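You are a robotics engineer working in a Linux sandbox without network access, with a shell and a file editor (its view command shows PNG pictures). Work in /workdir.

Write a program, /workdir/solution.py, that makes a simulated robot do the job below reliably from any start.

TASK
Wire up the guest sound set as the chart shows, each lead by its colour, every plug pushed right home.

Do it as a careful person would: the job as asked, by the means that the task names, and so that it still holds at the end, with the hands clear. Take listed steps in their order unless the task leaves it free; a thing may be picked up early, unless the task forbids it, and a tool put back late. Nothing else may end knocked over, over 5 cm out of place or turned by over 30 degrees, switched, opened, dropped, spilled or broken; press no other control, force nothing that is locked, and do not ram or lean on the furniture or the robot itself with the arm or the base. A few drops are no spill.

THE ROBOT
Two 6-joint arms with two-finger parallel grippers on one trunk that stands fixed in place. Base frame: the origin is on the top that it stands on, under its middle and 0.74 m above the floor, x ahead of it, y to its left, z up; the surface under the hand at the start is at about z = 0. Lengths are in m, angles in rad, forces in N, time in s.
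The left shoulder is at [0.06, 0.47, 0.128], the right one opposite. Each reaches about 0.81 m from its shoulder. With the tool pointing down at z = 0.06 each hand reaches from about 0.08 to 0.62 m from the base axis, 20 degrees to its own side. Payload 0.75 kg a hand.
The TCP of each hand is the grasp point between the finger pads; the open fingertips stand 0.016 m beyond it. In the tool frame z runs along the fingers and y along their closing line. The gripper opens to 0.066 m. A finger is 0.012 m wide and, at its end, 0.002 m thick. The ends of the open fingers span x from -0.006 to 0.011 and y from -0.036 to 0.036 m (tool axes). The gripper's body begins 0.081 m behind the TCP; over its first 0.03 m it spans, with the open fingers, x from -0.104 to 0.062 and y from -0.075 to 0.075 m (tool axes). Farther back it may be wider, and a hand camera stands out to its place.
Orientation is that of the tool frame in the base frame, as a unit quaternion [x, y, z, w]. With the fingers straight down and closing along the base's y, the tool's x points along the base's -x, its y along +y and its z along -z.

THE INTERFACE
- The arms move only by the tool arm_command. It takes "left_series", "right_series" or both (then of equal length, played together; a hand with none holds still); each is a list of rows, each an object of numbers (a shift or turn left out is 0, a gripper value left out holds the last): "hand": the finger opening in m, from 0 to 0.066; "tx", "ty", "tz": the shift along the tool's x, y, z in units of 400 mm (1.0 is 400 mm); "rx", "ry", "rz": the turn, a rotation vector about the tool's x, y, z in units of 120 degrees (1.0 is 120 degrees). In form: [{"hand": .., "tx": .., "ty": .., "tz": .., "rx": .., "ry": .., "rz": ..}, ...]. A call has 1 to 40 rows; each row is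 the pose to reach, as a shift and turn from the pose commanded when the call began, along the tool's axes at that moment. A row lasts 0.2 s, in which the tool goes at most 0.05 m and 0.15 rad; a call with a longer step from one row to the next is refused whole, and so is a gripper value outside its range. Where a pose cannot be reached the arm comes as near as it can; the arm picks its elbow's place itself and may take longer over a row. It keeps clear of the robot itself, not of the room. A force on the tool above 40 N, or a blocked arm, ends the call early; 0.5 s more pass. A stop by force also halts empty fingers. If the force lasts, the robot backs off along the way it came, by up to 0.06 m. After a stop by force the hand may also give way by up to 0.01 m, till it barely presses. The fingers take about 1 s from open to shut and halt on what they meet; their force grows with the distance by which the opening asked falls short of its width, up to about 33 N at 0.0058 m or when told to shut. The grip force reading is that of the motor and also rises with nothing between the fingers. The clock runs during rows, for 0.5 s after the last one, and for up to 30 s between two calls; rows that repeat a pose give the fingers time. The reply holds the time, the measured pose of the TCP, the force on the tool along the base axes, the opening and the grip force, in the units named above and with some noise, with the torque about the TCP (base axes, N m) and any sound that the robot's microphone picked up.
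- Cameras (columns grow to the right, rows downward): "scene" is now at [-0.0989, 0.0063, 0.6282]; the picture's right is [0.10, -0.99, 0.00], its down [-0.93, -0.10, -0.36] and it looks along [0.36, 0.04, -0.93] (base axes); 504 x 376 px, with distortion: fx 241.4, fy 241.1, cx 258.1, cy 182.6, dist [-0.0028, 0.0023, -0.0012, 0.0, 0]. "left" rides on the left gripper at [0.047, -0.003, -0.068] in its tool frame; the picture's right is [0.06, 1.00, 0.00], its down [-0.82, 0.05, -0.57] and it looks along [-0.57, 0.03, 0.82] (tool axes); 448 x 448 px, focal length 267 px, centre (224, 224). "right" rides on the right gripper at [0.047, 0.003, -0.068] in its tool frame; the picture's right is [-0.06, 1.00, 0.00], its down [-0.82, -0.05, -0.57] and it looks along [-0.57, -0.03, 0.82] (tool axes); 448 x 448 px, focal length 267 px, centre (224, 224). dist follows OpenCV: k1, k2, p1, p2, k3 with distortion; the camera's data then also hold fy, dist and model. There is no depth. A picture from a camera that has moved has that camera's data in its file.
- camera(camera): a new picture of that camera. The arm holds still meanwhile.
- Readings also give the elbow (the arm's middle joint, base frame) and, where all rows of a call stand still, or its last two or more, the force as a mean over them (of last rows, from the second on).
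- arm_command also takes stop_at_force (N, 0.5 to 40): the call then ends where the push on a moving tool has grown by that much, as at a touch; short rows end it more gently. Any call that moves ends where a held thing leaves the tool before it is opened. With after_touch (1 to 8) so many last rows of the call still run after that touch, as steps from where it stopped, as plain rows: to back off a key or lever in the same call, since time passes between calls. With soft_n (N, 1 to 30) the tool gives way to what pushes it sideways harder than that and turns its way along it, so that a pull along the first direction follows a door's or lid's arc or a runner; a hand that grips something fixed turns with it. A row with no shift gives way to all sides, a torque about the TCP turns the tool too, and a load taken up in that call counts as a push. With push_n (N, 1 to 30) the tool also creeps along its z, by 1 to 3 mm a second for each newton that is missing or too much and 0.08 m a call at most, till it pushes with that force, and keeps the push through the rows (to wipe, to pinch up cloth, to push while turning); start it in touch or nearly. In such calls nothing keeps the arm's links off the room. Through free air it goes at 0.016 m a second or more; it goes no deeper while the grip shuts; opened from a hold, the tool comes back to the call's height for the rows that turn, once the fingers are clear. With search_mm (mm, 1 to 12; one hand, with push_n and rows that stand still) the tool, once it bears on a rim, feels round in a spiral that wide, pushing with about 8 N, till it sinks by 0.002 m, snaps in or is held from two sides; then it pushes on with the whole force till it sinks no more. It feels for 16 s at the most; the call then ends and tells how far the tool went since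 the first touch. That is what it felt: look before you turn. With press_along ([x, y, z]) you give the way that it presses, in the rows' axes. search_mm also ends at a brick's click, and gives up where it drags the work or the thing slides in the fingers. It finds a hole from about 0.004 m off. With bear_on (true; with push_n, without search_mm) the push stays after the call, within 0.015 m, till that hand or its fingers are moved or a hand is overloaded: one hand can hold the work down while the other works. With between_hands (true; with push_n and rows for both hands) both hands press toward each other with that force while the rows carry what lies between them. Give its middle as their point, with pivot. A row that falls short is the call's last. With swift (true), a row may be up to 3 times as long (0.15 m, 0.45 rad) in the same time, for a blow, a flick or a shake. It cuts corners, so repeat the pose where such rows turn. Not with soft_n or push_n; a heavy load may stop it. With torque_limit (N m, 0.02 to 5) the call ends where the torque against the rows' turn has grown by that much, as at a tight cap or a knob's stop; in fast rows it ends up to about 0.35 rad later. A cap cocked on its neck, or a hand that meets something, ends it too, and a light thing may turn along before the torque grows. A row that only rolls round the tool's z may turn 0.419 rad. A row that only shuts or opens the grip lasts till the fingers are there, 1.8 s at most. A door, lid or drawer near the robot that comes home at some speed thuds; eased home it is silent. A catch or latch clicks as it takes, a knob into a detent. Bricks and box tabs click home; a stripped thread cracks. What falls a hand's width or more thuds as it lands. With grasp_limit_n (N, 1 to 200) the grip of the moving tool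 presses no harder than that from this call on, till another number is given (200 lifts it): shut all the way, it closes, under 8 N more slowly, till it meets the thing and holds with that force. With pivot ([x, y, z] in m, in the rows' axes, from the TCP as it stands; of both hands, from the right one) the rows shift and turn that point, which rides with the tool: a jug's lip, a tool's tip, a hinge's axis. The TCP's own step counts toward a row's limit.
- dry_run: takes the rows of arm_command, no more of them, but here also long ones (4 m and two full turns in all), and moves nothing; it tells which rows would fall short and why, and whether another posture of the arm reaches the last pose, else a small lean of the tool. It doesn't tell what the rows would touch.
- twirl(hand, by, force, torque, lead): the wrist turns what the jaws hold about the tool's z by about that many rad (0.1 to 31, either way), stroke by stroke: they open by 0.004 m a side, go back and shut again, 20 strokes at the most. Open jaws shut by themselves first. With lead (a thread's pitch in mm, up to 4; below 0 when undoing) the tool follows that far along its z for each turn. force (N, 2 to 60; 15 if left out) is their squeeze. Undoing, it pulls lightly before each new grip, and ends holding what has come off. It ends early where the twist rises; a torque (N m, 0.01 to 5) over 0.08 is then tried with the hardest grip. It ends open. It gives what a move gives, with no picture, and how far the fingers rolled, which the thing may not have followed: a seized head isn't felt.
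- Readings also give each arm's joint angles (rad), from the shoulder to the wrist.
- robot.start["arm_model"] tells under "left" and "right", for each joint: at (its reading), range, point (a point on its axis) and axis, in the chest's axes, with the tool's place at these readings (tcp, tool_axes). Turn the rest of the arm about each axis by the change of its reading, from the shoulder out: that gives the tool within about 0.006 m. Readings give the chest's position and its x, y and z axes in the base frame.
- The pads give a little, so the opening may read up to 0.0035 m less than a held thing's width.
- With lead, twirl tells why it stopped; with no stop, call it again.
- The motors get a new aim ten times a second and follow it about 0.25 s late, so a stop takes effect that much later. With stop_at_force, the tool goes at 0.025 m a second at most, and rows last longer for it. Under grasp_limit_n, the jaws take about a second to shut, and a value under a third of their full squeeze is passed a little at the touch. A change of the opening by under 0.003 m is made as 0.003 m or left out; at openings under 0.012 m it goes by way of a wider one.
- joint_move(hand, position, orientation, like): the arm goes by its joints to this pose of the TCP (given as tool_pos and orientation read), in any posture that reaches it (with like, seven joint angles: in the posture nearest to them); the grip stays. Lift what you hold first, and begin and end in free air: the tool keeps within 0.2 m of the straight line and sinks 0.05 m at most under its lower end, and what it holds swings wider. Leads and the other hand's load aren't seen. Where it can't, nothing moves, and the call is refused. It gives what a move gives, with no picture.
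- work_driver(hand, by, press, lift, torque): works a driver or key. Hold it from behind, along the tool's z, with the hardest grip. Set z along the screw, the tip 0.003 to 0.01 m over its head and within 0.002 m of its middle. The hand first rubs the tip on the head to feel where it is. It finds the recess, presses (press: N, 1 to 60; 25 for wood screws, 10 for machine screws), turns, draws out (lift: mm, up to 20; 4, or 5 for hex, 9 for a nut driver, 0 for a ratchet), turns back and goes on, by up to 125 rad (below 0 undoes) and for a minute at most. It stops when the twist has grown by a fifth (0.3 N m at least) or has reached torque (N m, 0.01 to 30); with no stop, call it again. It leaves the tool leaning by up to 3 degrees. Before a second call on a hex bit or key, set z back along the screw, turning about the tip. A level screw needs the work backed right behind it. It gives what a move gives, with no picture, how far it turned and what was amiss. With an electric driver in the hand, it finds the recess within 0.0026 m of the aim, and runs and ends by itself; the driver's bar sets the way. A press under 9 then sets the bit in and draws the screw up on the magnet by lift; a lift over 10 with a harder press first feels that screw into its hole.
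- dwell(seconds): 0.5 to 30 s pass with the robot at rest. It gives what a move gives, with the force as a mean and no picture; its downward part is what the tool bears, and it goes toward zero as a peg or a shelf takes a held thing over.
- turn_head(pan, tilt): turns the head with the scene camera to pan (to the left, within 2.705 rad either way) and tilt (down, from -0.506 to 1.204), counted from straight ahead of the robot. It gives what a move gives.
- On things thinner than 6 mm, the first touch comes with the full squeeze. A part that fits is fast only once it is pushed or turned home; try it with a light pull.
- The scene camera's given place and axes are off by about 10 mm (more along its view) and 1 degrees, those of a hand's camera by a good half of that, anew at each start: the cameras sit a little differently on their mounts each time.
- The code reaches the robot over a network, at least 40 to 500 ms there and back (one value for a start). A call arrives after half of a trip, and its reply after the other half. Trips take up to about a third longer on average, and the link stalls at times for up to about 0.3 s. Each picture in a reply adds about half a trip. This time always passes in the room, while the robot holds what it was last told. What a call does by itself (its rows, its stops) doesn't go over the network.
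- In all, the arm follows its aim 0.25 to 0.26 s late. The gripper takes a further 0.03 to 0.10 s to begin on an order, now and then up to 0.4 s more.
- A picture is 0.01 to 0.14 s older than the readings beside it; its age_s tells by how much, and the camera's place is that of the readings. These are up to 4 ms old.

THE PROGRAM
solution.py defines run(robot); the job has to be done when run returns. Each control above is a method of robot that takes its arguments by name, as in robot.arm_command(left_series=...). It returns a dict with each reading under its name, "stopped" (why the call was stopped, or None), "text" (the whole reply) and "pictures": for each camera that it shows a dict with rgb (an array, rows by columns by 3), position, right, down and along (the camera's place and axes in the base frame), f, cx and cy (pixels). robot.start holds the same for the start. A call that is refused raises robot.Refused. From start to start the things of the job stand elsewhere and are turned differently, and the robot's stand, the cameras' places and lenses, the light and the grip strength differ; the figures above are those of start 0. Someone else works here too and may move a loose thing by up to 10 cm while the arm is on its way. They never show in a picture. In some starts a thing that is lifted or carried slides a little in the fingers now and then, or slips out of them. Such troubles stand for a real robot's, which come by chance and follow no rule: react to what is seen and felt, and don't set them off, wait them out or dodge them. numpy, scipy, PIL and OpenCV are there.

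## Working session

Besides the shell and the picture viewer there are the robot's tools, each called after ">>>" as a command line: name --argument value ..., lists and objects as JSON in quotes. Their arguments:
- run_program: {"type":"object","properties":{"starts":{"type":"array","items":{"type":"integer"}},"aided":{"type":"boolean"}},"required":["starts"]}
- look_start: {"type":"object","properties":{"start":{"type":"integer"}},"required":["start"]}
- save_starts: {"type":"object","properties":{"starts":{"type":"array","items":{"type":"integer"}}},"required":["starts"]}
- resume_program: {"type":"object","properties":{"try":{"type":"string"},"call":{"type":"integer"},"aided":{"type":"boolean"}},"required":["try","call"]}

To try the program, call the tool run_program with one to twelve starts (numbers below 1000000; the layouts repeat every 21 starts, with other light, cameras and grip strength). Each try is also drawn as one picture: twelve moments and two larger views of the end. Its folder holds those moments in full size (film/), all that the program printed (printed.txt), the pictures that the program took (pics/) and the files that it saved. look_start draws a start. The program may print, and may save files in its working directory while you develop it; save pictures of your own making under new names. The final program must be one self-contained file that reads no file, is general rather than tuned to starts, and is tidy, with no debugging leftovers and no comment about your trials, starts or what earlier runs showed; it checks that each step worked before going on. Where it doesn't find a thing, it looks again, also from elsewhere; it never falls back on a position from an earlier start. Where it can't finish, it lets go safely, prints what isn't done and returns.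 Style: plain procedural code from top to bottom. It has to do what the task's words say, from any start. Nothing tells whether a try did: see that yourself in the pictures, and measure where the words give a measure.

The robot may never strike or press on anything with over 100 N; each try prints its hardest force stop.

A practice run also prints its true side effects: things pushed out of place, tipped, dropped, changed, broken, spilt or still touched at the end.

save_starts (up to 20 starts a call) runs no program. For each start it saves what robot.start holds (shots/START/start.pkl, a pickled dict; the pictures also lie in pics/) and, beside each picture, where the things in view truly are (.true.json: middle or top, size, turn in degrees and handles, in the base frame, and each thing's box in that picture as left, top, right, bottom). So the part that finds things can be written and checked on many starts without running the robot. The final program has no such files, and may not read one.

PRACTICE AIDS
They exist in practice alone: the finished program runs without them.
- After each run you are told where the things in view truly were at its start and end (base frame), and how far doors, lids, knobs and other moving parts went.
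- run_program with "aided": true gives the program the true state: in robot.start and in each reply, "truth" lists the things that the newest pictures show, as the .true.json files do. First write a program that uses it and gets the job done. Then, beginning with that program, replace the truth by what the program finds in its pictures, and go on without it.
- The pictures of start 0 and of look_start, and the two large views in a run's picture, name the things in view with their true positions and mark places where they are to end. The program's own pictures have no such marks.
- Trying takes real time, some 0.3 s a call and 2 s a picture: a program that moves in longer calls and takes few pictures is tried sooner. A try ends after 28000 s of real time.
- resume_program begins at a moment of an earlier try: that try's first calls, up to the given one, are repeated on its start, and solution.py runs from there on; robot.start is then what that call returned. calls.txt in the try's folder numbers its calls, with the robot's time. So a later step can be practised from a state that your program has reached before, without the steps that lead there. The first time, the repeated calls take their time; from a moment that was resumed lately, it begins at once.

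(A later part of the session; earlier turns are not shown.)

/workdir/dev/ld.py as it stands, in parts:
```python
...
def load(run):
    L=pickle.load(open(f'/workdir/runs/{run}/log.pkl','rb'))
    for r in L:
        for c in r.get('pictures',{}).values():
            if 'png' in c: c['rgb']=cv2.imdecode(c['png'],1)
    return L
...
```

```bash
cd /workdir; cat src/60_room.py src/70_boxes.py src/90_job.py; cat dev/logger.py dev/full.py
```

```text
# ---------------------------------------------------------------- keeping clear

def block(low, high, pitch):
    steps = [np.linspace(a, b, int(np.ceil((b - a) / pitch)) + 1) for a, b in zip(low, high)]
    return np.stack(np.meshgrid(*steps), -1).reshape(-1, 3)


def hand_points(gap):
    """Points on the fingers, the gripper's body, its camera and the wrist, in the tool frame."""
    depth = np.arange(0.0, 0.098, 0.004)[:, None]
    x = 0.0007 - 0.365 * depth + np.linspace(0, 1, 4) * (0.0103 + 0.565 * depth)
    fingers = [np.dstack(np.broadcast_arrays(x, side * (gap / 2 + 0.002 + 0.42 * depth), 0.016 - depth)).reshape(-1, 3)
               for side in (1, -1)]
    return np.vstack(fingers + [block((-0.104, -0.075, -0.111), (0.062, 0.075, -0.081), 0.03),
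                                block((0.03, -0.025, -0.1), (0.075, 0.025, -0.05), 0.025),
                                block((-0.04, -0.04, -0.2), (0.04, 0.04, -0.12), 0.04)])


def plug_points(kind):
    return block((-BARREL, -kind.across[0], -kind.across[1]), (kind.pin, *kind.across), 0.02)


def arm_points(arm, gap):
    """Points on the hand and on the plug that it holds."""
    held = [] if arm.held is None else [plug_points(arm.job.kind) @ arm.held[1].T + arm.held[0]]
    return np.vstack([hand_points(gap)] + held)


def room(bot, points):
    """How far the nearest of these points stays from the boxes, the plugs in them, the pole and the arms' feet."""
    x, y, z = points.T
    least = min((np.hypot(x, y) - np.interp(z, [0.058, 0.062, 0.1, 0.11], [0.05, 0.04, 0.04, 0.026])).min(),
                (np.hypot(x - 0.06, np.abs(y) - 0.47) - np.interp(z, [0.02, 0.03], [0.105, 0.07])).min())
    blocks = [(box_pose(bot.state[box.slots]), (front, -box.width / 2, -1.0), (BOX_DEPTH, box.width / 2, top))
              for box in bot.boxes.values() for front, top in ((0.0, box.height), (0.04, 0.08))]
    blocks += [(socket_pose(bot, job.box, job.y), (-0.05, -0.009, -1.0), (0.0, 0.009, 0.007)) for job in bot.jobs if job.inside]
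    for (p, R), low, high in blocks:
        local = (points - p) @ R
        beyond = np.maximum(low - local, local - high)
        least = min(least, (np.linalg.norm(np.maximum(beyond, 0), axis=1) + np.minimum(beyond.max(1), 0)).min())
    return least


def elbow_in(arm, q, more=0.0):
    """The left upper arm must not swing far out to the side, where the wall is."""
    return arm.side < 0 or 0.3 * np.sin(-q[1]) * np.sin(q[0]) + 0.057 * abs(np.cos(q[0])) < ELBOW_ROOM + more


def posture(arm, pose):
    """Joint angles for a pose, or None."""
    away = heading_of(pose[0] - arm.point[0])
    roll = wrap(heading_of(pose[1][:, 1]) - np.pi / 2 - away)
    q = inverse(arm, *pose, np.array([-away * arm.side, 0.1, 1.8, 0.0, 1.2, roll * arm.side]))
    return q if q is not None and elbow_in(arm, q) else None


def room_at(bot, pose, points):
    return room(bot, pose[0] + points @ pose[1].T)


def fits(bot, arm, pose, points, margin):
    return room_at(bot, pose, points) >= margin and posture(arm, pose) is not None


def passable(bot, arm, q, poses, points, margin):
    path = joint_path(arm, q, poses, 0.015)
    return path is not None and all(
        (elbow_in(arm, step, 0.005) or not elbow_in(arm, q)) and room_at(bot, forward(arm, step), points) >= margin for step in path)


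def ways_out(bot, arm, q, points, height):
    """Joint angles in the open, at least this high, to which a straight way leads from q."""
    p, R = forward(arm, q)[:2]
    rise, found = max(0.0, height - p[2]), []
    margin = min(0.008, room_at(bot, (p, R), points) - 0.002)
    upright = tool_axes(heading_of(R[:, 1]) - np.pi / 2, -0.17)
    top, ahead, inward = p + rise * UP, level(0.0), level(-arm.side * np.pi / 2)
    for pose in ((top, R), (p - rise * R[:, 2], R), (top - 0.02 * ahead, R), (top, upright),
                 (top + 0.025 * unit(p * [1, 1, 0]), R), (top - 0.02 * ahead + 0.03 * inward, upright),
                 (top + 0.04 * ahead + 0.04 * inward, upright), (top + 0.08 * inward, upright)):
        if len(found) < 2 and room_at(bot, pose, points) >= 0.012 and passable(bot, arm, q, [pose], points, margin):
            found.append(joint_path(arm, q, [pose])[-1])
    return found


def find_route(bot, arm, goal, points, heights):
    """Poses that lead up, across and down to the goal with everything clear; or None."""
    start, end = true_joints(bot, arm), posture(arm, goal)
    for height in heights:
        for up in ways_out(bot, arm, start, points, height):
            for down in ways_out(bot, arm, end, points, height):
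                first, last = forward(arm, up)[:2], forward(arm, down)[:2]
                middle = np.clip((first[0] + last[0]) / 2, [0.18, -0.25, height], [0.25, 0.25, height])
                neutral = [[(p, tool_axes(heading_of(p - arm.point[0]), 0.0))]
                           for p in (middle, np.array([0.2, 0.15 * arm.side, height]))]
                for via in [[], [(middle, first[1])], [(middle, last[1])]] + neutral:
                    if passable(bot, arm, up, via + [last], points, 0.01):
                        return [first] + via + [last, goal]
    return None


def travel(bot, arm, goals, grip, margin=0.01):
    """Goes to the first of the goals that has room and a free way; returns it, or None. With no grip, it carries a plug."""
    points = arm_points(arm, arm.gap if grip is None else grip)
    for goal in goals:
        route = fits(bot, arm, goal, points, margin) and find_route(bot, arm, goal, points, TRAVEL_HEIGHTS[grip is None])
        if route:
            if not move(bot, arm, route, grip, wait=1):
                raise Trouble("the %s arm was stopped on its way" % arm.name)
            return goal
    return None


def park(bot, arm):
    goal = np.array([0.3, 0.42 * arm.side, 0.26]), tool_axes(0.0, 0.0)
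    if np.linalg.norm(tool_pose(bot, arm)[0] - goal[0]) > 0.03 and travel(bot, arm, [goal], 0.04) is None:
        raise Trouble("the %s hand has no free way" % arm.name)


def leanings(tilts, leans):
    """Pairs of tilt and lean in radians; the earlier in their lists, the sooner."""
    pairs = sorted((i + j, j, tilt, side * lean) for i, tilt in enumerate(tilts) for j, lean in enumerate(leans)
                   for side in ((1, -1) if lean else (1,)))
    return [np.radians(pair[2:]) for pair in pairs]


# ---------------------------------------------------------------- the boxes

def calibrate_hand(bot, arm):
    """Finds how the hand's camera sits on its mount, and its colour cast, over the bare table."""
    for x, y, heading in ((0.2, 0.22, -0.6), (0.22, 0.15, -1.2), (0.24, 0.28, -0.2)):
        travel(bot, arm, [(np.array([x, y * arm.side, 0.15]), tool_axes(heading * arm.side, -0.1))], 0.034)
        view = make_view(bot.robot.camera(camera=arm.name)["pictures"][arm.name])
        given = arm.R.T @ (view.p - arm.p), arm.R.T @ view.R
        arm.mount, arm.wood = fit_mount(view, given, arm.gap), table_colour(view)
        if arm.mount is not None:
            return
    arm.mount = given


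def spot_boxes(bot):
    """The boxes' places as the head sees them, with both arms out of its way."""
    for arm in bot.arms.values():
        park(bot, arm)
    for pan, tilt in HEAD_POSES:
        bot.robot.turn_head(pan=pan, tilt=tilt)
        places = find_boxes(bot, scene_view(bot))
        if places is not None:
            return places
    raise Trouble("the five boxes are not to be seen")


def survey(bot, arm, box, y=0.0):
    """Measures a box with the empty hand's camera; if it is not where it was, the head looks for it first."""
    for back, up, again in ((0.05, 0.07, False), (0.07, 0.12, False), (0.07, 0.1, True), (0.09, 0.09, False)):
        if again:
            set_box(bot, box, spot_boxes(bot)[box.name] + bot.scene_shift, [0.01, 0.01, 0.05])
        p, R = socket_pose(bot, box, y)
        poses = [(p + R @ [-back, -aside * arm.side, up + rise], tool_axes(heading_of(R[:, 0]) + 7 * aside * arm.side, tilt, lean))
                 for rise in (0.0, 0.03) for aside in (0.0, 0.03, 0.06) for tilt, lean in leanings((8, 0, -7), (0, 10))]
        if travel(bot, arm, poses, 0.06) is not None:
            view = look(bot, arm)
            if see_box(bot, arm, view, box, 30000):
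                return view
            loosen(bot, box.slots, [0.012, 0.012, 0.06])
    raise Trouble("the %s is not to be found" % box.name)


def seat(bot, arm, box):
    """Slides a box back against the rail with the fingertips, so that it stands firm when a plug is pushed in.

    If it then stands askew, it is pushed again nearer to the corner that stands out.
    """
    ahead, gap = level(0.0), 0.045
    for aside in (0.0, 0.01, 0.016):
        p, R = box_pose(bot.state[box.slots])
        if aside and abs(R[1, 0]) < 0.07:
            break
        front = p + aside * np.sign(R[1, 0]) * R[:, 1] - (0.012 + 0.03 * abs(R[1, 0])) * ahead
        poses = [(front + UP * (height + gap / 2 * abs(np.sin(lean))) - tool_axes(0.0, tilt, lean) @ PAD, tool_axes(0.0, tilt, lean))
                 for height in (0.024, 0.046) for tilt, lean in leanings((26, 22), (0, 7, 14, 21))]
        if travel(bot, arm, poses, gap, 0.002) is not None:
            thrust(bot, arm, tool_pose(bot, arm), PAD, ahead, 0.008, 0.15, box.push)
            end, axes = tool_pose(bot, arm)
            set_box(bot, box, [(end + axes @ FINGER[1])[0], p[1], 0.0], [0.004, 0.01, 0.07])
            shift(bot, arm, 0.012 * UP - 0.018 * ahead)
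            survey(bot, arm, box)
    box.seated_at = bot.state[box.slots]


def is_seated(bot, box):
    return box.seated_at is not None and np.all(np.abs(bot.state[box.slots] - box.seated_at) < [0.018, 0.03, 0.1])


def prepare(bot):
    """Finds the boxes, reads the chart, has each arm learn its camera and its own errors, and seats the boxes."""
    places = spot_boxes(bot)
    for name, box in bot.boxes.items():
        set_box(bot, box, places[name], [0.007, 0.008, 0.045])
    for axis in (12, 13):
        bot.cov[axis::3, axis::3] += 0.013 ** 2
    bot.jobs, bot.scene_shift = read_chart(bot), np.zeros(3)
    for arm, names in zip(bot.arms.values(), (("mic preamp", "audio interface", "jingle player"),
                                              ("headphone amp", "field recorder"))):
        calibrate_hand(bot, arm)
        for name in names:
            survey(bot, arm, bot.boxes[name])
            bot.scene_shift += (bot.state[bot.boxes[name].slots] - places[name]) * [1, 1, 0] / len(places)
        for name in names:
            seat(bot, arm, bot.boxes[name])
        park(bot, arm)


# ---------------------------------------------------------------- the job

def connect(bot, job):
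    """Does whatever one socket still needs, and ends with a look at it."""
    arm = job.arm
    for other in bot.arms.values():
        if other is not arm:
            park(bot, other)
    if arm.mount is None:
        calibrate_hand(bot, arm)
    inspect(bot, arm, job)
    if not job.home and not is_seated(bot, job.box):
        seat(bot, arm, job.box)
        inspect(bot, arm, job)
    if not job.inside:
        take(bot, arm, job)
        insert(bot, arm, job)
        inspect(bot, arm, job)
    if job.inside and not job.home:
        shove(bot, arm, job)
        inspect(bot, arm, job)


def recover(bot, arm):
    """Frees a hand after a failed step: a plug that is partly in stays there, any other is laid on the table."""
    holding = arm.held is not None and arm.gap > EMPTY_GAP and not arm.job.inside
    if not (holding and attempt(bot, put_down, arm)):
        attempt(bot, let_go, arm)


def attempt(bot, step, *arguments):
    """Runs a step and tells whether it went through."""
    try:
        step(bot, *arguments)
    except (Trouble, bot.robot.Refused) as trouble:
        bot.trouble = str(trouble)
        return False
    return True


def run(robot):
    bot = new_bot(robot)
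    for _ in range(3):
        if attempt(bot, prepare):
            break
        for arm in bot.arms.values():
            recover(bot, arm)
    for _ in range(4):
        all_in = all(job.home for job in bot.jobs)
        for job in bot.jobs:
            for _ in range(3):
                if not attempt(bot, connect, job):
                    recover(bot, job.arm)
                elif job.home:
                    break
        if all_in and all(job.home for job in bot.jobs):
            break
    for arm in bot.arms.values():
        if not attempt(bot, park, arm):
            recover(bot, arm)
            attempt(bot, park, arm)
    if not bot.jobs:
        print("Not done: nothing is wired, since %s." % bot.trouble)
    for job in bot.jobs:
        if not job.home:
            print("Not done: the %s plug is not home in the %s's %s socket." % (job.colour, job.box.name, job.label))
import pickle, time, traceback, functools, copy
BOT=[]; BASE=[0]
np.set_printoptions(precision=1, suppress=True, linewidth=200)
LOG=[]; DBG=open('dbg.txt','w')
def dbg(*a): print('[%d]'%(len(LOG)-1+BASE[0]),*a,file=DBG,flush=True)
class Spy:
    def __init__(s,robot):
        s._r=robot; s.Refused=robot.Refused; s.truth=robot.start.get('truth'); s.n=0
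        s.start={k:v for k,v in robot.start.items() if k!='truth'}; LOG.append(dict(robot.start,call='start'))
    def __getattr__(s,name):
        if name.startswith('__'): raise AttributeError(name)
        def f(**kw):
            snap(); s.n+=1
            try: r=getattr(s._r,name)(**kw)
            except s.Refused as e: dbg('REFUSED',name,str(e)[:200]); raise
            LOG.append(dict(r,call=name,args=kw,n=s.n+BASE[0]))
            if 'truth' in r: s.truth=r['truth']
            if r.get('stopped'): dbg('STOP',r['stopped'][:110])
            if r.get('heard'): dbg('HEARD',r['heard'])
            for l in r.get('text','').split('\n'):
                if 'lean' in l or 'short' in l: dbg('TEXT',l[:160])
            return r
        return f
def snap():
    if not BOT: return
    b=BOT[0]; o=b.overview
    if o is not None and not hasattr(o,'small'): o.small=dict(png=cv2.imencode('.png',o.rgb.astype('u1'))[1],hid=cv2.imencode('.png',o.hidden.astype('u1'))[1],**{k:getattr(o,k) for k in('f','centre','p','R','wood')})
    memo={id(b.robot):None}
    if o is not None: memo[id(o)]=o.small
    LOG[-1]['bot']=copy.deepcopy(b,memo)
def dump():
    snap()
    for r in LOG:
        for c in r.get('pictures',{}).values(): c['png']=cv2.imencode('.png',c['rgb'])[1]; del c['rgb']
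    pickle.dump(LOG,open('log.pkl','wb'))
def keep(view,tag):
    r=[r for r in LOG if r.get('pictures')][-1]; r['tag']=(r.get('tag','')+' '+tag).strip(); r['view']={k:v for k,v in vars(view).items() if k in('report','plug_report','p','R','wood')}
def hook(name,after=None,before=None):
    if name not in globals(): return
    f=globals()[name]
    def g(*a,**k):
        if before: before(*a,**k)
        try: r=f(*a,**k)
        except Trouble as e:
            if not hasattr(e,'told'): dbg('TROUBLE in',name,e); e.told=1
            raise
        if after: after(r,*a,**k)
        return r
    globals()[name]=g
def _box(r,bot,arm,view,box,*a,**k):
    keep(view,box.name[:6]+('' if r else ' FAIL')); view.box_ok=r
    if arm.held is None or not r: dbg('see_box',box.name,r,view.report[:3],'%.1f'%view.report[3],bot.state[box.slots]*[1000,1000,57.3])
hook('see_box',_box)
hook('fit_plug',lambda r,view,colour,*a,**k:keep(view,'%s %d/%d'%(colour,*view.plug_report[:2])))
hook('seat',before=lambda bot,arm,box:dbg('SEAT',box.name))
hook('press',lambda r,bot,arm,along,force,*a,**k:dbg(' press',force,arm.p*1000,arm.force))
hook('travel',lambda r,*a,**k: r is None and dbg('NO ROUTE')); hook('survey')
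def _tr(bot,name):
    return [(np.array(t['centre'])*1000,t.get('yaw'),t.get('tilt')) for t in (bot.robot.truth or []) if t['name']==name]
def _held(arm):
    c=arm.held[1].T@(PAD-arm.held[0]); return 'st %.1f dep %.1f tilt %.1f yaw %.1f roll %.1f gap %.1f'%(c[0]*1e3,-c[2]*1e3,np.degrees(np.arcsin(arm.held[1][2,0])),np.degrees(arm.held[1][1,0]),np.degrees(arm.held[1][1,2]),arm.gap*1e3)
def _pose(p): return 'None' if p is None else '%s h%.0f p%.0f'%(p[0]*1000,np.degrees(heading_of(p[1][:,0])),np.degrees(p[1][2,0]))
hook('find_plugs',lambda r,*a,**k:dbg(' find',[('%.2f'%s,_pose(p)) for s,p in r]))
hook('seek',lambda r,bot,arm,job,*a:dbg('SEEK',job.colour,job.box.name,_pose(r)))
hook('fit_lying',lambda r,view,*a:dbg('  lying',_pose(r),view.plug_report[:2]))
hook('plan_grasp',lambda r,bot,arm,kind,pose,cords,*a:dbg('  grasp %s st %.0f gap %.0f tilt %.0f lean %.0f floor %.1f turn %.0f cords %d'%('firm' if r.firm else 'MOVE',r.station*1e3,r.gap*1e3,np.degrees(r.tilt),np.degrees(r.lean),r.floor*1e3,r.turn,len(cords))))
hook('settle',lambda r,bot,arm,pose,*a:dbg('  settled',(tool_pose(bot,arm)[0]-pose[0])*1000,arm.force))
hook('close_on',lambda r,bot,arm,*a:dbg('  closed',_held(arm)))
hook('grab',lambda r,bot,arm,*a:dbg('  HELD',_held(arm) if arm.held else 'PINCH let go',r))
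hook('put_down',lambda r,*a:dbg('PUT DOWN',r*1e3))
def _watch(r,bot,arm,job):
    v=[x for x in LOG if x.get('view')][-1]['view']
    dbg('  watch tip',tip_of(bot,arm,job)*1000,np.degrees(turn_of(socket_pose(bot,job.box,job.y)[1].T@held_pose(bot,arm)[1])),_held(arm),v['plug_report'][:2],v['report'][:3],'F',arm.force)
hook('watch',_watch)
hook('press',lambda r,bot,arm,*a,**k: arm.held is not None and dbg('     tip',tip_of(bot,arm,arm.job)*1000,np.degrees(turn_of(socket_pose(bot,arm.job.box,arm.job.y)[1].T@held_pose(bot,arm)[1]))))
def _insp(r,bot,arm,job):
    s=socket_pose(bot,job.box,job.y)[0]*1000; T=[t for t in _tr(bot,job.colour+' plug') if np.linalg.norm(t[0]-s)<50]
    dbg('INSPECT',job.colour,job.box.name,job.inside,'out %.1f'%(job.out*1e3),[x for x in LOG if x.get('view')][-1]['view']['plug_report'][:2],T,_tr(bot,job.box.name))
hook('inspect',_insp)
hook('shove',before=lambda *a:dbg('SHOVE')); hook('recover',before=lambda bot,arm:dbg('RECOVER',bot.trouble)); hook('connect',before=lambda bot,job:dbg('CONNECT',job.colour,job.box.name))
hook('read_chart',lambda r,*a:dbg('CHART',[(j.colour,j.box.name[:5],j.label,j.arm.name[0]) for j in r])); hook('chart_lines',lambda r,*a:dbg(' lines',r and [(int(np.degrees(heading_of(a))),round(float(np.hypot(*a)),2)) for a in r]))
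def _state(bot,arm,job):
    p,R=held_pose(bot,arm); s,S=socket_pose(bot,job.box,job.y); pad=S.T@(p-.018*R[:,0]-s)
    return 'tip %s pad %s rot %s F %s'%(tip_of(bot,arm,job)*1e3,pad[1:]*1e3,np.degrees(turn_of(S.T@R)),arm.force)
import sys
def _drv(r,bot,arm,*a,**k):
    f=sys._getframe(2)
    if f.f_code.co_name=='thrust': dbg('    push %.0f'%f.f_locals['force'],_state(bot,arm,arm.job) if arm.job else (tool_pose(bot,arm)[0]*1e3,arm.force))
hook('drive',_drv)
hook('relax',lambda r,bot,arm:dbg('  relaxed',arm.force))
hook('steer'); hook('push_in',lambda r,*a:dbg('  THRUST',r))
hook('new_bot',lambda r,*a:BOT.append(r))
def snapshot(robot,run,call):
    import os
    f='/workdir/runs/%s/bot%d.pkl'%(run,call)
    if os.path.exists(f): bot=pickle.load(open(f,'rb'))
    else:
        bot=[r for r in pickle.load(open('/workdir/runs/%s/log.pkl'%run,'rb')) if r.get('n')==call][0]['bot']; o=bot.overview
        if o is not None:
            rgb=cv2.imdecode(o['png'],1).astype('f4'); bot.overview=SimpleNamespace(rgb=rgb,smooth=cv2.GaussianBlur(rgb,(0,0),.7),hidden=cv2.imdecode(o['hid'],0).astype('f4'),**{k:o[k] for k in('f','centre','p','R','wood')})
    bot.robot=robot; note(bot,robot.start); BOT.append(bot); BASE[0]=call; return bot
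_run=run
def run(robot):
    robot=Spy(robot)
    try: _run(robot); robot.camera(camera='scene')
    except Exception: dbg('CRASH',traceback.format_exc()); raise
    finally: dump()
```

```bash
cd /workdir; cat > /tmp/a.py <<'E'
import pickle,numpy as np
np.set_printoptions(precision=4,suppress=True,linewidth=200)
L=pickle.load(open('runs/031_start7/log.pkl','rb'))
for r in L[34:41]:
    print('---',r.get('n'),r['call'],r.get('stopped'))
    print(r['text'][:1200])
    a=r.get('args',{})
    for k,v in a.items():
        if 'series' in k: print(k,len(v),v[0],v[-1])
        else: print(k,v)
    b=r.get('bot')
    if b: print('aim',b.arms['left'].aim,'q',b.arms['left'].q)
E
python3 /tmp/a.py
```

```text
--- 34 arm_command None
time: 63.5
left_tool_pos: [0.4232, 0.0119, 0.0398]
left_orientation: [-0.036, 0.976, -0.002, 0.216]
left_contact_force: [-21.2, 6.3, -0.8]
left_moment: [-0.15, 0.35, 0.35]
left_finger_gap: 0.0451
left_gripper_force: 0.1
left_joint angles: [1.026, 0.763, 0.0, 1.087, -0.422, 1.105, 1.255]
left_elbow: [0.1898, 0.2561, 0.3041]
right_tool_pos: [0.2958, -0.4226, 0.2596]
right_orientation: [0.003, 1.0, 0.0, 0.0]
right_contact_force: [0.4, 0.7, -0.1]
right_moment: [0.0, 0.0, -0.06]
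right_finger_gap: 0.0399
right_gripper_force: 0.0
right_joint angles: [0.199, -0.386, 0.0, 1.854, 0.0, 1.676, 0.202]
right_elbow: [0.003, -0.4809, 0.4279]
left joints allow a turn about the tool's z of: [4.189, -1.745]
chest position: [0.0001, -0.0, 0.1281]
chest axes: [[1.0, 0.0, 0.0], [0.0, 1.0, 0.0], [0.0, 0.0, 1.0]]
head pan, tilt: [-0.002, 1.08]
left_series 2 {'tx': -0.025478769766961055, 'ty': 0.013582948963970491, 'tz': 0.006965120212187425, 'rx': -0.0026920782520327914, 'ry': -0.005926904457119904, 'rz': -0.005056502288628705} {'tx': -0.025478769766961055, 'ty': 0.013582948963970491, 'tz': 0.006965120212187425, 'rx': -0.0026920782520327914, 'ry': -0.005926904457119904, 'rz': -0.005056502288628705}
aim [ 0.9223  0.7702  1.0668 -0.4718  1.0945  1.239 ] q [ 1.026  0.763  1.087 -0.422  1.105  1.255]
--- 35 arm_command None
time: 64.9
left_tool_pos: [0.4232, 0.0116, 0.0398]
left_orientation: [-0.036, 0.976, -0.002, 0.216]
left_contact_force: [-25.6, 7.1, 1.3]
left_moment: [-0.06, 0.39, 0.5]
left_finger_gap: 0.0451
left_gripper_force: 0.1
left_joint angles: [1.026, 0.764, 0.0, 1.086, -0.422, 1.105, 1.255]
left_elbow: [0.1898, 0.2561, 0.3041]
right_tool_pos: [0.2958, -0.4226, 0.2597]
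right_orientation: [0.003, 1.0, 0.0, 0.0]
right_contact_force: [0.5, 0.7, 0.6]
right_moment: [0.02, 0.0, 0.0]
right_finger_gap: 0.0399
right_gripper_force: 0.2
right_joint angles: [0.199, -0.386, 0.0, 1.854, 0.0, 1.676, 0.202]
right_elbow: [0.003, -0.4809, 0.4279]
left joints allow a turn about the tool's z of: [4.189, -1.745]
chest position: [0.0001, -0.0, 0.1281]
chest axes: [[1.0, 0.0, 0.0], [0.0, 1.0, 0.0], [0.0, 0.0, 1.0]]
head pan, tilt: [-0.002, 1.08]
left_series 2 {'tx': -0.025755162704681346, 'ty': 0.014588555481683856, 'tz': 0.00705899003721098, 'rx': -0.0029485303006215875, 'ry': -0.006240932792664532, 'rz': -0.005276451322236441} {'tx': -0.025755162704681346, 'ty': 0.014588555481683856, 'tz': 0.00705899003721098, 'rx': -0.0029485303006215875, 'ry': -0.006240932792664532, 'rz': -0.005276451322236441}
aim [ 0.905   0.7691  1.0653 -0.4836  1.0907  1.2393] q [ 1.026  0.764  1.086 -0.422  1.105  1.255]
--- 36 arm_command None
time: 66.2
left_tool_pos: [0.4234, 0.0112, 0.0395]
left_orientation: [-0.036, 0.976, -0.003, 0.216]
left_contact_force: [-23.8, -1.7, 1.2]
left_moment: [0.13, 0.43, 0.67]
left_finger_gap: 0.0451
left_gripper_force: 0.0
left_joint angles: [1.026, 0.764, 0.0, 1.086, -0.422, 1.103, 1.255]
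left_elbow: [0.1901, 0.2559, 0.303]
right_tool_pos: [0.2958, -0.4226, 0.2597]
right_orientation: [0.003, 1.0, 0.0, 0.0]
right_contact_force: [-0.5, 0.3, 0.2]
right_moment: [-0.03, 0.02, -0.01]
right_finger_gap: 0.0399
right_gripper_force: 0.0
right_joint angles: [0.199, -0.386, 0.0, 1.854, 0.0, 1.676, 0.202]
right_elbow: [0.003, -0.4809, 0.4279]
left joints allow a turn about the tool's z of: [4.189, -1.745]
chest position: [0.0001, -0.0, 0.1281]
chest axes: [[1.0, 0.0, 0.0], [0.0, 1.0, 0.0], [0.0, 0.0, 1.0]]
head pan, tilt: [-0.002, 1.08]
left_series 2 {'tx': -0.025422028477936932, 'ty': 0.014410974082902704, 'tz': 0.007318690301639539, 'rx': -0.0029662761258153836, 'ry': -0.006089082918371176, 'rz': -0.005092462286409944} {'tx': -0.025422028477936932, 'ty': 0.014410974082902704, 'tz': 0.007318690301639539, 'rx': -0.0029662761258153836, 'ry': -0.006089082918371176, 'rz': -0.005092462286409944}
aim [ 0.8878  0.7685  1.063  -0.495   1.0871  1.2391] q [ 1.026  0.764  1.086 -0.422  1.103  1.255]
--- 37 arm_command None
time: 68.5
left_tool_pos: [0.3435, -0.0329, 0.037]
left_orientation: [0.013, 0.983, -0.019, 0.179]
left_contact_force: [-1.4, 3.1, 0.0]
left_moment: [0.04, -0.06, -0.13]
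left_finger_gap: 0.0451
left_gripper_force: 0.1
left_joint angles: [1.164, 0.759, 0.0, 1.086, -0.346, 1.133, 1.26]
left_elbow: [0.1589, 0.241, 0.3053]
right_tool_pos: [0.2958, -0.4226, 0.2597]
right_orientation: [0.003, 1.0, 0.0, 0.0]
right_contact_force: [-0.4, 0.1, 0.0]
right_moment: [0.01, 0.04, 0.01]
right_finger_gap: 0.0399
right_gripper_force: 0.1
right_joint angles: [0.199, -0.386, 0.0, 1.854, 0.0, 1.676, 0.202]
right_elbow: [0.003, -0.4809, 0.4279]
left joints allow a turn about the tool's z of: [4.189, -1.745]
chest position: [0.0001, -0.0, 0.1281]
chest axes: [[1.0, 0.0, 0.0], [0.0, 1.0, 0.0], [0.0, 0.0, 1.0]]
head pan, tilt: [-0.002, 1.08]
left_series 4 {'tx': 0.06387690596883339, 'ty': -0.03748355863372688, 'tz': -0.024090911156234768, 'rx': 0.009404594315231711, 'ry': 0.012840565664953408, 'rz': 0.01247558854562756} {'tx': 0.195241318970705, 'ty': -0.10144341113892266, 'tz': -0.07579594866007486, 'rx': 0.026430425555683194, 'ry': 0.038722590600178707, 'rz': 0.03825375512661008}
aim [ 1.026  0.764  1.086 -0.422  1.103  1.255] q [ 1.164  0.759  1.086 -0.346  1.133  1.26 ]
--- 39 arm_command None
time: 70.3
left_tool_pos: [0.3429, -0.0344, 0.0369]
left_orientation: [0.013, 0.984, -0.024, 0.178]
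left_contact_force: [0.6, -3.1, 0.6]
left_mean force: [0.44, -1.29, 0.3]
left_moment: [0.1, -0.04, -0.01]
left_finger_gap: 0.0541
left_gripper_force: 0.1
left_joint angles: [1.164, 0.759, 0.0, 1.086, -0.34, 1.126, 1.26]
left_elbow: [0.1589, 0.241, 0.3053]
right_tool_pos: [0.2958, -0.4226, 0.2597]
right_orientation: [0.003, 1.0, 0.0, 0.0]
right_contact_force: [-1.0, 0.8, -0.1]
right_mean force: [-0.28, 0.18, 0.17]
right_moment: [-0.02, 0.05, 0.0]
right_finger_gap: 0.0399
right_gripper_force: 0.1
right_joint angles: [0.199, -0.386, 0.0, 1.854, 0.0, 1.676, 0.202]
right_elbow: [0.003, -0.4809, 0.4279]
left joints allow a turn about the tool's z of: [4.189, -1.745]
chest position: [0.0001, -0.0, 0.1281]
chest axes: [[1.0, 0.0, 0.0], [0.0, 1.0, 0.0], [0.0, 0.0, 1.0]]
head pan, tilt: [-0.002, 1.08]
left_series 1 {'hand': 0.0541} {'hand': 0.0541}
grasp_limit_n 200
aim [ 1.026  0.764  1.086 -0.422  1.103  1.255] q [ 1.164  0.759  1.086 -0.34   1.126  1.26 ]
--- 41 arm_command None
time: 72.1
left_tool_pos: [0.3429, -0.0343, 0.0368]
left_orientation: [0.012, 0.984, -0.023, 0.179]
left_contact_force: [0.6, -3.1, 0.8]
left_mean force: [0.7, -2.15, 0.19]
left_moment: [0.07, -0.01, 0.03]
left_finger_gap: 0.0541
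left_gripper_force: 0.1
left_joint angles: [1.164, 0.759, 0.0, 1.086, -0.34, 1.126, 1.26]
left_elbow: [0.1589, 0.241, 0.3053]
right_tool_pos: [0.2961, -0.4227, 0.2595]
right_orientation: [0.003, 1.0, 0.0, 0.001]
right_contact_force: [0.8, 0.6, 0.3]
right_mean force: [0.56, -0.15, 0.34]
right_moment: [0.03, 0.09, 0.03]
right_finger_gap: 0.049
right_gripper_force: 0.1
right_joint angles: [0.199, -0.386, 0.0, 1.854, 0.0, 1.674, 0.202]
right_elbow: [0.003, -0.4809, 0.4279]
right joints allow a turn about the tool's z of: [2.793, -3.142]
chest position: [0.0001, -0.0, 0.1281]
chest axes: [[1.0, 0.0, 0.0], [0.0, 1.0, 0.0], [0.0, 0.0, 1.0]]
head pan, tilt: [-0.002, 1.08]
right_series 1 {'hand': 0.0489} {'hand': 0.0489}
grasp_limit_n 200
aim [ 1.026  0.764  1.086 -0.422  1.103  1.255] q [ 1.164  0.759  1.086 -0.34   1.126  1.26 ]
--- 42 arm_command None
time: 73.6
left_tool_pos: [0.3429, -0.0342, 0.0367]
left_orientation: [0.012, 0.984, -0.023, 0.179]
left_contact_force: [1.1, -2.3, -0.6]
left_moment: [0.06, -0.02, -0.04]
left_finger_gap: 0.0541
left_gripper_force: 0.0
left_joint angles: [1.164, 0.759, 0.0, 1.087, -0.34, 1.126, 1.26]
left_elbow: [0.1589, 0.241, 0.3053]
right_tool_pos: [0.2964, -0.4226, 0.2789]
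right_orientation: [0.003, 1.0, -0.002, -0.004]
right_contact_force: [-3.8, -1.2, -3.8]
right_moment: [0.05, -0.03, 0.1]
right_finger_gap: 0.049
right_gripper_force: 0.1
right_joint angles: [0.199, -0.37, 0.0, 1.775, 0.0, 1.745, 0.202]
right_elbow: [0.008, -0.4801, 0.4289]
right joints allow a turn about the tool's z of: [2.793, -3.142]
chest position: [0.0001, -0.0, 0.1281]
chest axes: [[1.0, 0.0, 0.0], [0.0, 1.0, 0.0], [0.0, 0.0, 1.0]]
head pan, tilt: [-0.002, 1.08]
right_series 3 {'tx': -0.006844104092543048, 'ty': 0.0014099841942741712, 'tz': -0.024748329405826365, 'rx': 0.0005611824678631125, 'ry': 0.0027462379341546043, 'rz': -9.197435585304508e-06} {'tx': -0.006937549655391986, 'ty': 0.001444101827705697, 'tz': -0.05216622366589649, 'rx': 0.0005646313959464085, 'ry': 0.0027554031465971476, 'rz': -1.9402023764007284e-05}
aim [ 1.026  0.764  1.086 -0.422  1.103  1.255] q [ 1.164  0.759  1.087 -0.34   1.126  1.26 ]
```

```bash
cd /workdir; cat dev/base.py; cat src/85_insert.py; ls runs | tail -40; grep -h "STOP" runs/02[4-8]*/dbg.txt | cut -d' ' -f2- | sort | uniq -c
```

```text
import sys,glob; sys.path.insert(0,'/workdir/dev')
from ld import *
exec(''.join(open(f).read() for f in sorted(glob.glob('/workdir/src/[0-9]*.py'))))
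from scipy.optimize import least_squares
np.set_printoptions(precision=2,suppress=True,linewidth=200)
def draw(im,view,part,col=(0,255,255),sc=1):
    pts,_,valid=part
    for u in pixels(view,pts[valid]):
        if np.all(np.abs(u)<2000): cv2.circle(im,(int(round((u[0]+.5)*sc*16-8)),int(round((u[1]+.5)*sc*16-8))),12,col,-1,cv2.LINE_AA,4)
    return im
def fakebot(L):
    bot=SimpleNamespace(robot=SimpleNamespace(start=L[0]),arms={}); bot.arms={n:new_arm(bot,n) for n in('left','right')}; note(bot,L[0]); return bot
# ---------------------------------------------------------------- plugging in

def held_tip(arm):
    return arm.held[0] + arm.job.kind.pin * arm.held[1][:, 0]


def aim(bot, arm, job, depth):
    """The tool's pose that puts the held plug's tip this deep into its socket. A very small turn is not worth making."""
    (p, R), axes = socket_pose(bot, job.box, job.y), tool_pose(bot, arm)[1]
    wanted = R @ turn([job.roll, 0.0, 0.0]) @ arm.held[1].T
    axes = axes if np.linalg.norm(turn_of(wanted @ axes.T)) < 0.014 else wanted
    return p + depth * R[:, 0] - axes @ held_tip(arm), axes


def tip_of(bot, arm, job):
    """Where the held plug's tip is in its socket's frame."""
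    (p, R), (socket, axes) = tool_pose(bot, arm), socket_pose(bot, job.box, job.y)
    return axes.T @ (p + R @ held_tip(arm) - socket)


def watch(bot, arm, job):
    """Measures plug and socket in one picture."""
    view = look(bot, arm)
    see_held(bot, arm, view)
    if not see_box(bot, arm, view, job.box):
        loosen(bot, job.box.slots, [0.01, 0.01, 0.05])
        if not see_box(bot, arm, view, job.box, 30000):
            raise Trouble("the %s is not where it was" % job.box.name)


def bring(bot, arm, job):
    """Carries the plug to just before its socket; rolls it about its axis if the arm needs the room."""
    points = hand_points(arm.gap + 0.009)
    for job.roll in np.radians((0,) if job.kind.flat else (0, 8, -8, 16, -16, 24, -24)):
        if fits(bot, arm, aim(bot, arm, job, job.kind.pin), points, 0.002):
            if travel(bot, arm, [aim(bot, arm, job, -0.025)], None, 0.004) is not None:
                break
    else:
        raise Trouble("the %s plug has no free way to the %s" % (job.colour, job.box.name))
    watch(bot, arm, job)
    if not is_seated(bot, job.box):
        raise Trouble("the %s has been moved" % job.box.name)


def step_to(bot, arm, job, depth):
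    move(bot, arm, [aim(bot, arm, job, depth)], step=0.012)


def steer(bot, arm, job):
    """Brings the tip onto the socket's mouth. It always goes forward, since joints that turn back land less exactly."""
    for k in range(12):
        if not holds_well(arm, 0.0012):
            raise Trouble("the %s plug has slid in the fingers" % job.colour)
        depth = tip_of(bot, arm, job)[0]
        if depth > -0.0015:
            step_to(bot, arm, job, -0.014)
            depth = tip_of(bot, arm, job)[0]
        step_to(bot, arm, job, depth + max(0.0012, -0.5 * depth - 0.0005))
        watch(bot, arm, job)
        tip = tip_of(bot, arm, job)
        if tip[0] > -0.006 and np.hypot(*tip[1:]) < 0.0007 + 0.00015 * k:
            return
    raise Trouble("the %s plug does not come onto its socket" % job.colour)


def push_in(bot, arm, job, most, mouth):
    """Pushes the held plug along its socket's axis; tells whether it snapped home."""
    way = socket_pose(bot, job.box, job.y)[1][:, 0]
    far = job.kind.pin + min(0.005, -0.01 - pad_on_plug(arm)[0])
    return thrust(bot, arm, aim(bot, arm, job, 0.0), held_tip(arm), way, 0.0025, far, most, mouth)


def insert(bot, arm, job):
    """Plugs the held plug in, as far as the grip on its barrel can push it, and lets go."""
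    bring(bot, arm, job)
    for _ in range(4):
        steer(bot, arm, job)
        for _ in range(3):
            job.inside = True
            if push_in(bot, arm, job, 24, MOUTH):
                return let_go(bot, arm)
            view = look(bot, arm)
            see_held(bot, arm, view)
            see_box(bot, arm, view, job.box)
            depth = tip_of(bot, arm, job)[0]
            job.inside = depth > MOUTH
            if not job.inside or not holds_well(arm):
                break
        if depth > 0.5 * job.kind.pin:
            return let_go(bot, arm)
        step_to(bot, arm, job, -0.012)
        job.inside = False
        watch(bot, arm, job)
    raise Trouble("the %s plug does not enter the %s" % (job.colour, job.box.name))


def shove(bot, arm, job):
    """Pushes home a plug that stands out: shut on the strain relief, the fingers bear on the barrel's back."""
    p, R = job.pose
    axes = [tool_axes(heading_of(socket_pose(bot, job.box, job.y)[1][:, 0]), *angles) for angles in leanings((20, 26), (0, 8, 16, 24))]
    goals = [(p - 0.0385 * R[:, 0] + 0.0065 * tool[:, 2] - tool @ PAD, tool) for tool in axes]
    ends = (backed_off(goal, 0.015) for goal in goals if posture(arm, (goal[0] + job.out * R[:, 0], goal[1])) is not None)
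    above = travel(bot, arm, ends, 0.02, 0.002)
    if above is None:
        raise Trouble("the %s hand has no free way to the %s" % (arm.name, job.box.name))
    settle(bot, arm, backed_off(above, -0.015))
    close_on(bot, arm, job, job.pose)
    job.roll = turn_of(socket_pose(bot, job.box, job.y)[1].T @ held_pose(bot, arm)[1])[0]
    push_in(bot, arm, job, 30, -np.inf)
    let_go(bot, arm)


def inspect(bot, arm, job):
    """Looks at a socket and notes whether its plug is in it, and how far that still stands out."""
    view = survey(bot, arm, job.box, job.y)
    p, R = socket_pose(bot, job.box, job.y)
    for out, spread in ((0.002, [0.02, 0.02, 0.02, 0.004, 0.0005, 0.0003]), (job.kind.pin / 2, [0.05, 0.06, 0.05, 0.3 * job.kind.pin, 0.001, 0.001])):
        near = view.R.T @ (p - out * R[:, 0] - view.p), view.R.T @ R
        (t, axes), share = fit_plug(view, job.colour, job.kind, near, np.array(spread), view.hidden)
        if share > 0.85:
            break
    job.pose = view.p + view.R @ t, view.R @ axes
    job.inside, job.out = share > 0.6, (p - job.pose[0]) @ R[:, 0]
    job.home = job.inside and job.out < HOME


026_start24
026_start28
026_start29
026_start30
026_start32
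026_start34
026_start35
026_start37
026_start38
026_start39
026_start40
027_start11
027_start13
027_start14
027_start16
027_start17
027_start3
027_start30
027_start32
027_start37
027_start38
027_start40
027_start8
028_start1050
028_start210009
028_start2101
028_start315010
028_start3152
028_start420012
028_start42004
028_start525015
028_start52505
028_start630018
028_start63006
028_start73507
029_start525015
030_start525015
031_start13
031_start19
031_start7
      3 STOP stopped in row 1 (left hand): the arm was blocked (hand on something outside); the commanded pose is now the m
     26 STOP stopped in row 2 (left hand): the arm was blocked (hand on something outside); the commanded pose is now the m
      1 STOP stopped in row 2 (left hand): the force on the tool passed its limit at 40 N (the readings are from after the 
      1 STOP stopped in row 2 (right hand): the arm was blocked; the commanded pose is now the measured one
      1 STOP stopped in row 2 (right hand): the force on the tool passed its limit at 43 N (the readings are from after the
      1 STOP stopped in row 2 (right hand): the held thing left the tool; the commanded pose is now the measured one
      1 STOP stopped in row 3 (right hand): the held thing left the tool; the commanded pose is now the measured one
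```

```bash
cd /workdir; cat src/80_pick.py
```

```text
# ---------------------------------------------------------------- taking a plug

def tool_for(pose, held):
    """The tool's pose that puts a held plug at this pose."""
    R = pose[1] @ held[1].T
    return pose[0] - R @ held[0], R


def held_pose(bot, arm):
    p, R = tool_pose(bot, arm)
    return p + R @ arm.held[0], R @ arm.held[1]


def backed_off(pose, by):
    return pose[0] - by * pose[1][:, 2], pose[1]


def settle(bot, arm, pose, grip=None):
    for _ in range(3):
        if not move(bot, arm, [pose], grip, step=0.015):
            raise Trouble("the %s hand met something" % arm.name)
        if np.linalg.norm(tool_pose(bot, arm)[0] - pose[0]) < 0.0012 or arm.force[2] > 9:
            return


def seek(bot, arm, job, near):
    """Looks over the table, from one place after another, for a plug of the lead; takes the one nearest to a point."""
    front = box_pose(bot.state[bot.boxes["audio interface"].slots])[0]
    for k, (back, aside, heading) in enumerate(LOOKOUTS):
        poses = [(front + [-back + ahead, (aside - inward) * arm.side, 0.16], tool_axes(np.radians(heading * arm.side), -0.3))
                 for ahead in (0.0, 0.04) for inward in (0.0, 0.04)]
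        if travel(bot, arm, poses, 0.066) is None:
            continue
        view = bot.overview = look(bot, arm)
        found = find_plugs(bot, view, job.colour, job.kind, (0.0, view.p[1] - 0.3), (front[0], view.p[1] + 0.3))
        fitted = [fit_lying(view, job.colour, job.kind, pose, 0.003) for score, pose in found if score > (0.65 if k else 0.85)]
        if any(fitted):
            return min(filter(None, fitted), key=lambda pose: np.linalg.norm(pose[0] - BARREL / 2 * pose[1][:, 0] - near))
    raise Trouble("no loose %s plug is to be seen" % job.colour)


def cords_round(view, job, pose):
    """Places round a lying plug, in its frame, at which another cord or plug shows, on the table or raised."""
    own = np.zeros(view.rgb.shape[:2], np.float32)
    for part in (plug_corners(pose, job.kind, 0.001), corners(pose, [-0.08, -0.004, -0.004], [-BARREL, 0.004, 0.002])):
        cover(view, own, (part - view.p) @ view.R)
    share = np.max([colour_share(view, colour) * (1 - own * (colour == job.colour)) for colour in COLOURS], axis=0)
    grid = table_grid((-0.07, -0.025), (0.04, 0.025), -job.kind.across[1], 0.001)
    seen = [sample(share, world_pixels(view, pose[0] + (grid + height * UP) @ pose[1].T)) for height in (0.003, 0.009)]
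    return grid[np.max(seen, axis=0) > 0.6]


def within(cords, back, front, aside):
    return cords[(cords[:, 0] > back) & (cords[:, 0] < front) & (np.abs(cords[:, 1]) < aside)]


def grasp_pose(pose, kind, grasp):
    """The tool's pose with its fingers astride a lying plug and their lowest corner a little above the table."""
    pitch = pose[1][2, 0] - np.clip(pose[1][2, 0], -0.09, 0.09)
    R = tool_axes(heading_of(pose[1][:, 0]) + grasp.turn, grasp.tilt + pitch * np.cos(grasp.turn), grasp.lean)
    drop = 0.005 * abs(R[2, 0]) + (grasp.gap / 2 + 0.002) * abs(R[2, 1])
    depth = (kind.across[1] - grasp.floor - drop) / -R[2, 2]
    return pose[0] + grasp.station * pose[1][:, 0] + depth * R[:, 2] - R @ PAD, R


def plan_grasp(bot, arm, kind, pose, cords, failed):
    """The plainest grasp that has room and pinches no cord. Only a firm one serves to plug in; the others, to move the plug."""
    grasps, crossed = [], len(within(cords, -0.045, kind.pin, 0.002)) > 8
    over_cords = 0.006 if kind.flat else kind.across[1] - 0.0012
    for station, spare in product((-0.019, -0.023, -0.015, -0.01, -0.005, -0.038, -0.046, -0.054), (0.014, 0.01, 0.006)):
        gap = spare + (2 * kind.across[0] if station > -BARREL else 0.006)
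        fouled = len(within(cords, station - 0.009, station + 0.006, gap / 2 + 0.002))
        for (tilt, floor), lean, back in product(((15, 0.0003), (22, 0.0003), (8, 0.0003), (3, over_cords), (-12, 0.0003)),
                                                 (0, 6, -6, 12, -12, 18, -18, 25, -25), (0, 1)):
            pinched = 0 if floor > 0.002 and not crossed else fouled
            pinched += 60 * sum(abs(station - old.station) < 0.006 and floor <= old.floor for old in failed)
            firm = -0.025 < station < -0.012 and tilt > 5 and not back and pinched < 10
            cost = (abs(station + 0.019) * 100 + (0.014 - spare) * (150 if lean == 0 else -50) + abs(lean) * 0.3
                    + abs(tilt - 15) * 0.15 + 4 * (not firm) + 8 * back + 1.5 * np.sqrt(pinched))
            if station > -BARREL or (tilt > 10 and not back):
                grasps.append((cost, SimpleNamespace(station=station, gap=gap, tilt=np.radians(tilt), lean=np.radians(lean),
                                                     floor=floor, turn=np.pi * back, firm=firm)))
    points = {gap: hand_points(gap) for gap in {grasp.gap for _, grasp in grasps}}
    for _, grasp in sorted(grasps, key=lambda pair: pair[0]):
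        goal = grasp_pose(pose, kind, grasp)
        if all(fits(bot, arm, backed_off(goal, by), points[grasp.gap], 0.003) for by in (0.0, 0.04)):
            return grasp
    raise Trouble("the fingers have no room round the plug")


def see_held(bot, arm, view):
    """Measures how the plug lies in the fingers, and hides it from the search for the box."""
    kind, (eye, axes) = arm.job.kind, arm.mount
    near, hidden = (axes.T @ (arm.held[0] - eye), axes.T @ arm.held[1]), finger_mask(view, arm.mount, arm.gap, 1)
    for spread in ([0.02, 0.06, 0.03, 0.002, 0.001, 0.002], [0.04, 0.2, 0.06, 0.007, 0.001, 0.004]):
        (t, R), share = fit_plug(view, arm.job.colour, kind, near, np.array(spread), hidden)
        if share > 0.85:
            break
    if share < 0.6 or arm.gap < EMPTY_GAP:
        raise Trouble("the %s plug is not in the fingers" % arm.job.colour)
    arm.held = eye + axes @ t, axes @ R
    cover(view, view.hidden, plug_corners((t, R), kind, 0.002))
    cover(view, view.hidden, corners((t, R), np.r_[0.0, np.negative(kind.hole)], np.r_[kind.pin + 0.0005, kind.hole]))


def pad_on_plug(arm):
    return arm.held[1].T @ (PAD - arm.held[0])


def holds_well(arm, slack=0.0):
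    """Whether the pads lie squarely on the barrel's rear half, so that the plug can be pushed home."""
    station, _, height = pad_on_plug(arm)
    tilt, ahead = np.arcsin(arm.held[1][2, 0]), arm.held[1][0, 0] < 0
    return (ahead and -0.028 - slack < station < -0.0115 + slack and height < -0.0018 + slack + arm.job.slack
            and 0.08 - 30 * slack < tilt < 0.5 + 30 * slack and arm.gap < 2 * arm.job.kind.across[0] + 0.001)


def close_on(bot, arm, job, pose, force=200):
    """Shuts the fingers on a plug that lies at this pose between them."""
    p, R = tool_pose(bot, arm)
    along = unit(R.T @ pose[1][:, 0] * [1, 0, 1])
    side = np.array([0.0, -np.sign(along[0]), 0.0])
    arm.job, arm.held = job, (R.T @ (pose[0] - p) * [1, 0, 1], np.column_stack([along, side, np.cross(along, side)]))
    set_grip(bot, arm, 0.0, force)
    if arm.gap < EMPTY_GAP:
        raise Trouble("the fingers missed the %s plug" % job.colour)


def let_go(bot, arm):
    """Opens the fingers a little and draws them up off the plug."""
    set_grip(bot, arm, min(0.066, max(arm.gap, 0.012) + 0.009))
    arm.held = arm.job = None
    p, R = tool_pose(bot, arm)
    move(bot, arm, [backed_off((p, R), 0.022)], step=0.012)


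def lift(bot, arm, pose, station, cords):
    """Lifts the plug off the table; from under a cord it is first drawn out lengthwise."""
    (p, R), kind = tool_pose(bot, arm), arm.job.kind
    ways, over = [[backed_off((p, R), 0.025)]], within(cords, -BARREL - RELIEF, kind.pin, 0.002)[:, 0]
    if len(over) > 8:
        length = over.min() - kind.pin - 0.015 if over.mean() > station else over.max() + BARREL + RELIEF + 0.01
        free = p + 0.002 * UP + length * level(heading_of(pose[1][:, 0])), R
        ways.insert(0, [(p + 0.002 * UP, R), free, backed_off(free, 0.025)])
    way = next((way for way in ways if passable(bot, arm, true_joints(bot, arm), way, arm_points(arm, arm.gap), 0.0)), ways[-1])
    if not move(bot, arm, way, step=0.012):
        raise Trouble("the %s plug did not come up" % arm.job.colour)


def grab(bot, arm, job, pose, failed):
    """Steers the fingers down round a lying plug, shuts them and lifts it; tells whether it is fit to be plugged in.

    Where the fingers catch a cord along with the plug, they let go again, and that grasp is added to the failed ones.
    """
    cords, grasp = np.zeros((0, 3)), None
    for height, slip in ((0.04, 0.004), (0.012, 0.002)):
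        last, grasp = grasp, plan_grasp(bot, arm, job.kind, pose, cords, failed)
        goal = grasp_pose(pose, job.kind, grasp)
        if last is None or last.turn != grasp.turn:
            if travel(bot, arm, [backed_off(goal, 0.04)], grasp.gap, 0.003) is None:
                raise Trouble("the %s hand has no free way to the %s plug" % (arm.name, job.colour))
        if last is not None:
            move(bot, arm, [backed_off(goal, by) for by in (0.03, height)], max(grasp.gap, 0.018))
        view = look(bot, arm)
        pose = fit_lying(view, job.colour, job.kind, pose, slip)
        if pose is None:
            raise Trouble("the %s plug is no longer where it was" % job.colour)
        if last is None:
            cords = cords_round(view, job, pose)
    if grasp.gap < 0.018:
        set_grip(bot, arm, grasp.gap)
    settle(bot, arm, grasp_pose(pose, job.kind, grasp))
    close_on(bot, arm, job, pose, 200 if grasp.firm else 12)
    if arm.gap > (2 * job.kind.across[0] - 0.0001 if grasp.station > -BARREL else 0.0085) and len(failed) < 2:
        failed.append(grasp)
        let_go(bot, arm)
        return False
    lift(bot, arm, pose, grasp.station, cords)
    if not grasp.firm:
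        return False
    see_held(bot, arm, look(bot, arm))
    if holds_well(arm):
        return True
    job.slack = min(0.003, job.slack + 0.001)
    return False


def clear_spots(bot, arm, kind, near):
    """Poses for a plug on the bare table, well off the boxes, the best first.

    A good one is bare and near, has not been tried, and leaves a plugged-in cord slack, should the fingers be in its loop.
    """
    view = bot.overview
    taken = np.maximum(np.max([colour_share(view, colour) for colour in COLOURS], axis=0), 0.05 * view.hidden)
    front = min(bot.state[box.slots][0] for box in bot.boxes.values())
    centres = table_grid((0.12, near[0][1] - 0.15), (front - 0.06, near[0][1] + 0.15), 0.003, 0.015).reshape(-1, 3)
    anchors = [socket_pose(bot, job.box, job.y)[0] for job in bot.jobs if job.inside and job.arm is arm and job.colour != arm.job.colour]
    tried = sum(np.exp(-((centres - place) ** 2).sum(1) / 0.06 ** 2) for place in arm.job.laid)
    zone, spots = block((-0.045, -0.022, 0.0), (kind.pin, 0.022, 0.0), 0.003), []
    for heading in np.radians([0, -45, -90]) * arm.side:
        uv = world_pixels(view, centres[:, None] + zone @ turn(UP * heading).T)
        span = sum(np.linalg.norm(centres - BARREL * level(heading) - anchor, axis=1) for anchor in anchors)
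        cost = (30 * np.where(in_picture(view, uv), sample(taken, uv), 0.05).mean(1) + 8 * np.linalg.norm(centres - near[0], axis=1)
                + 0.4 * abs(wrap(heading - heading_of(near[1][:, 0]))) + tried + 50 * np.maximum(0, span - SLACK_CORD))
        spots += [(price, centre, heading) for price, centre in zip(cost, centres)]
    spots.sort(key=lambda spot: spot[0])
    return [(centre * [1, 1, 0] + kind.across[1] * UP, turn(UP * heading)) for _, centre, heading in spots[:150]]


def put_down(bot, arm):
    """Lays the held plug on a bare part of the table and lets go; returns its place there."""
    kind, points = arm.job.kind, hand_points(0.035)

    def over(spot):
        p, R = tool_for(spot, arm.held)
        heading = heading_of(R[:, 1]) - np.pi / 2
        tilt = np.arcsin(R[:, 2] @ level(heading))
        kept = np.clip(tilt, -0.2, 0.45)
        return p + (0.012 + 0.04 * abs(tilt - kept)) * UP, tool_axes(heading, kept)

    goals = map(over, clear_spots(bot, arm, kind, held_pose(bot, arm)))
    travel(bot, arm, (goal for goal in goals if all(fits(bot, arm, backed_off(goal, by), points, 0.012) for by in (0.0, 0.025))), None, 0.004)
    p, R = tool_pose(bot, arm)
    lowest = min(((plug_points(kind) @ arm.held[1].T + arm.held[0]) @ R.T)[:, 2].min(), (FINGER @ R.T)[:, 2].min())
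    shift(bot, arm, UP * (0.001 - lowest - p[2]), step=0.01, stop_at_force=12.0)
    place = held_pose(bot, arm)[0]
    arm.job.laid.append(place)
    let_go(bot, arm)
    return place


def take(bot, arm, job):
    """Ends with a plug of the job's lead held well; one that cannot be taken so is first moved to a better place."""
    near, failed = np.array([2.0, 0.0, 0.0]), []
    for _ in range(6):
        pose = seek(bot, arm, job, near)
        if grab(bot, arm, job, pose, failed):
            return
        near, failed = (pose[0], failed) if arm.held is None else (put_down(bot, arm), [])
    raise Trouble("the %s plug cannot be taken squarely" % job.colour)
```

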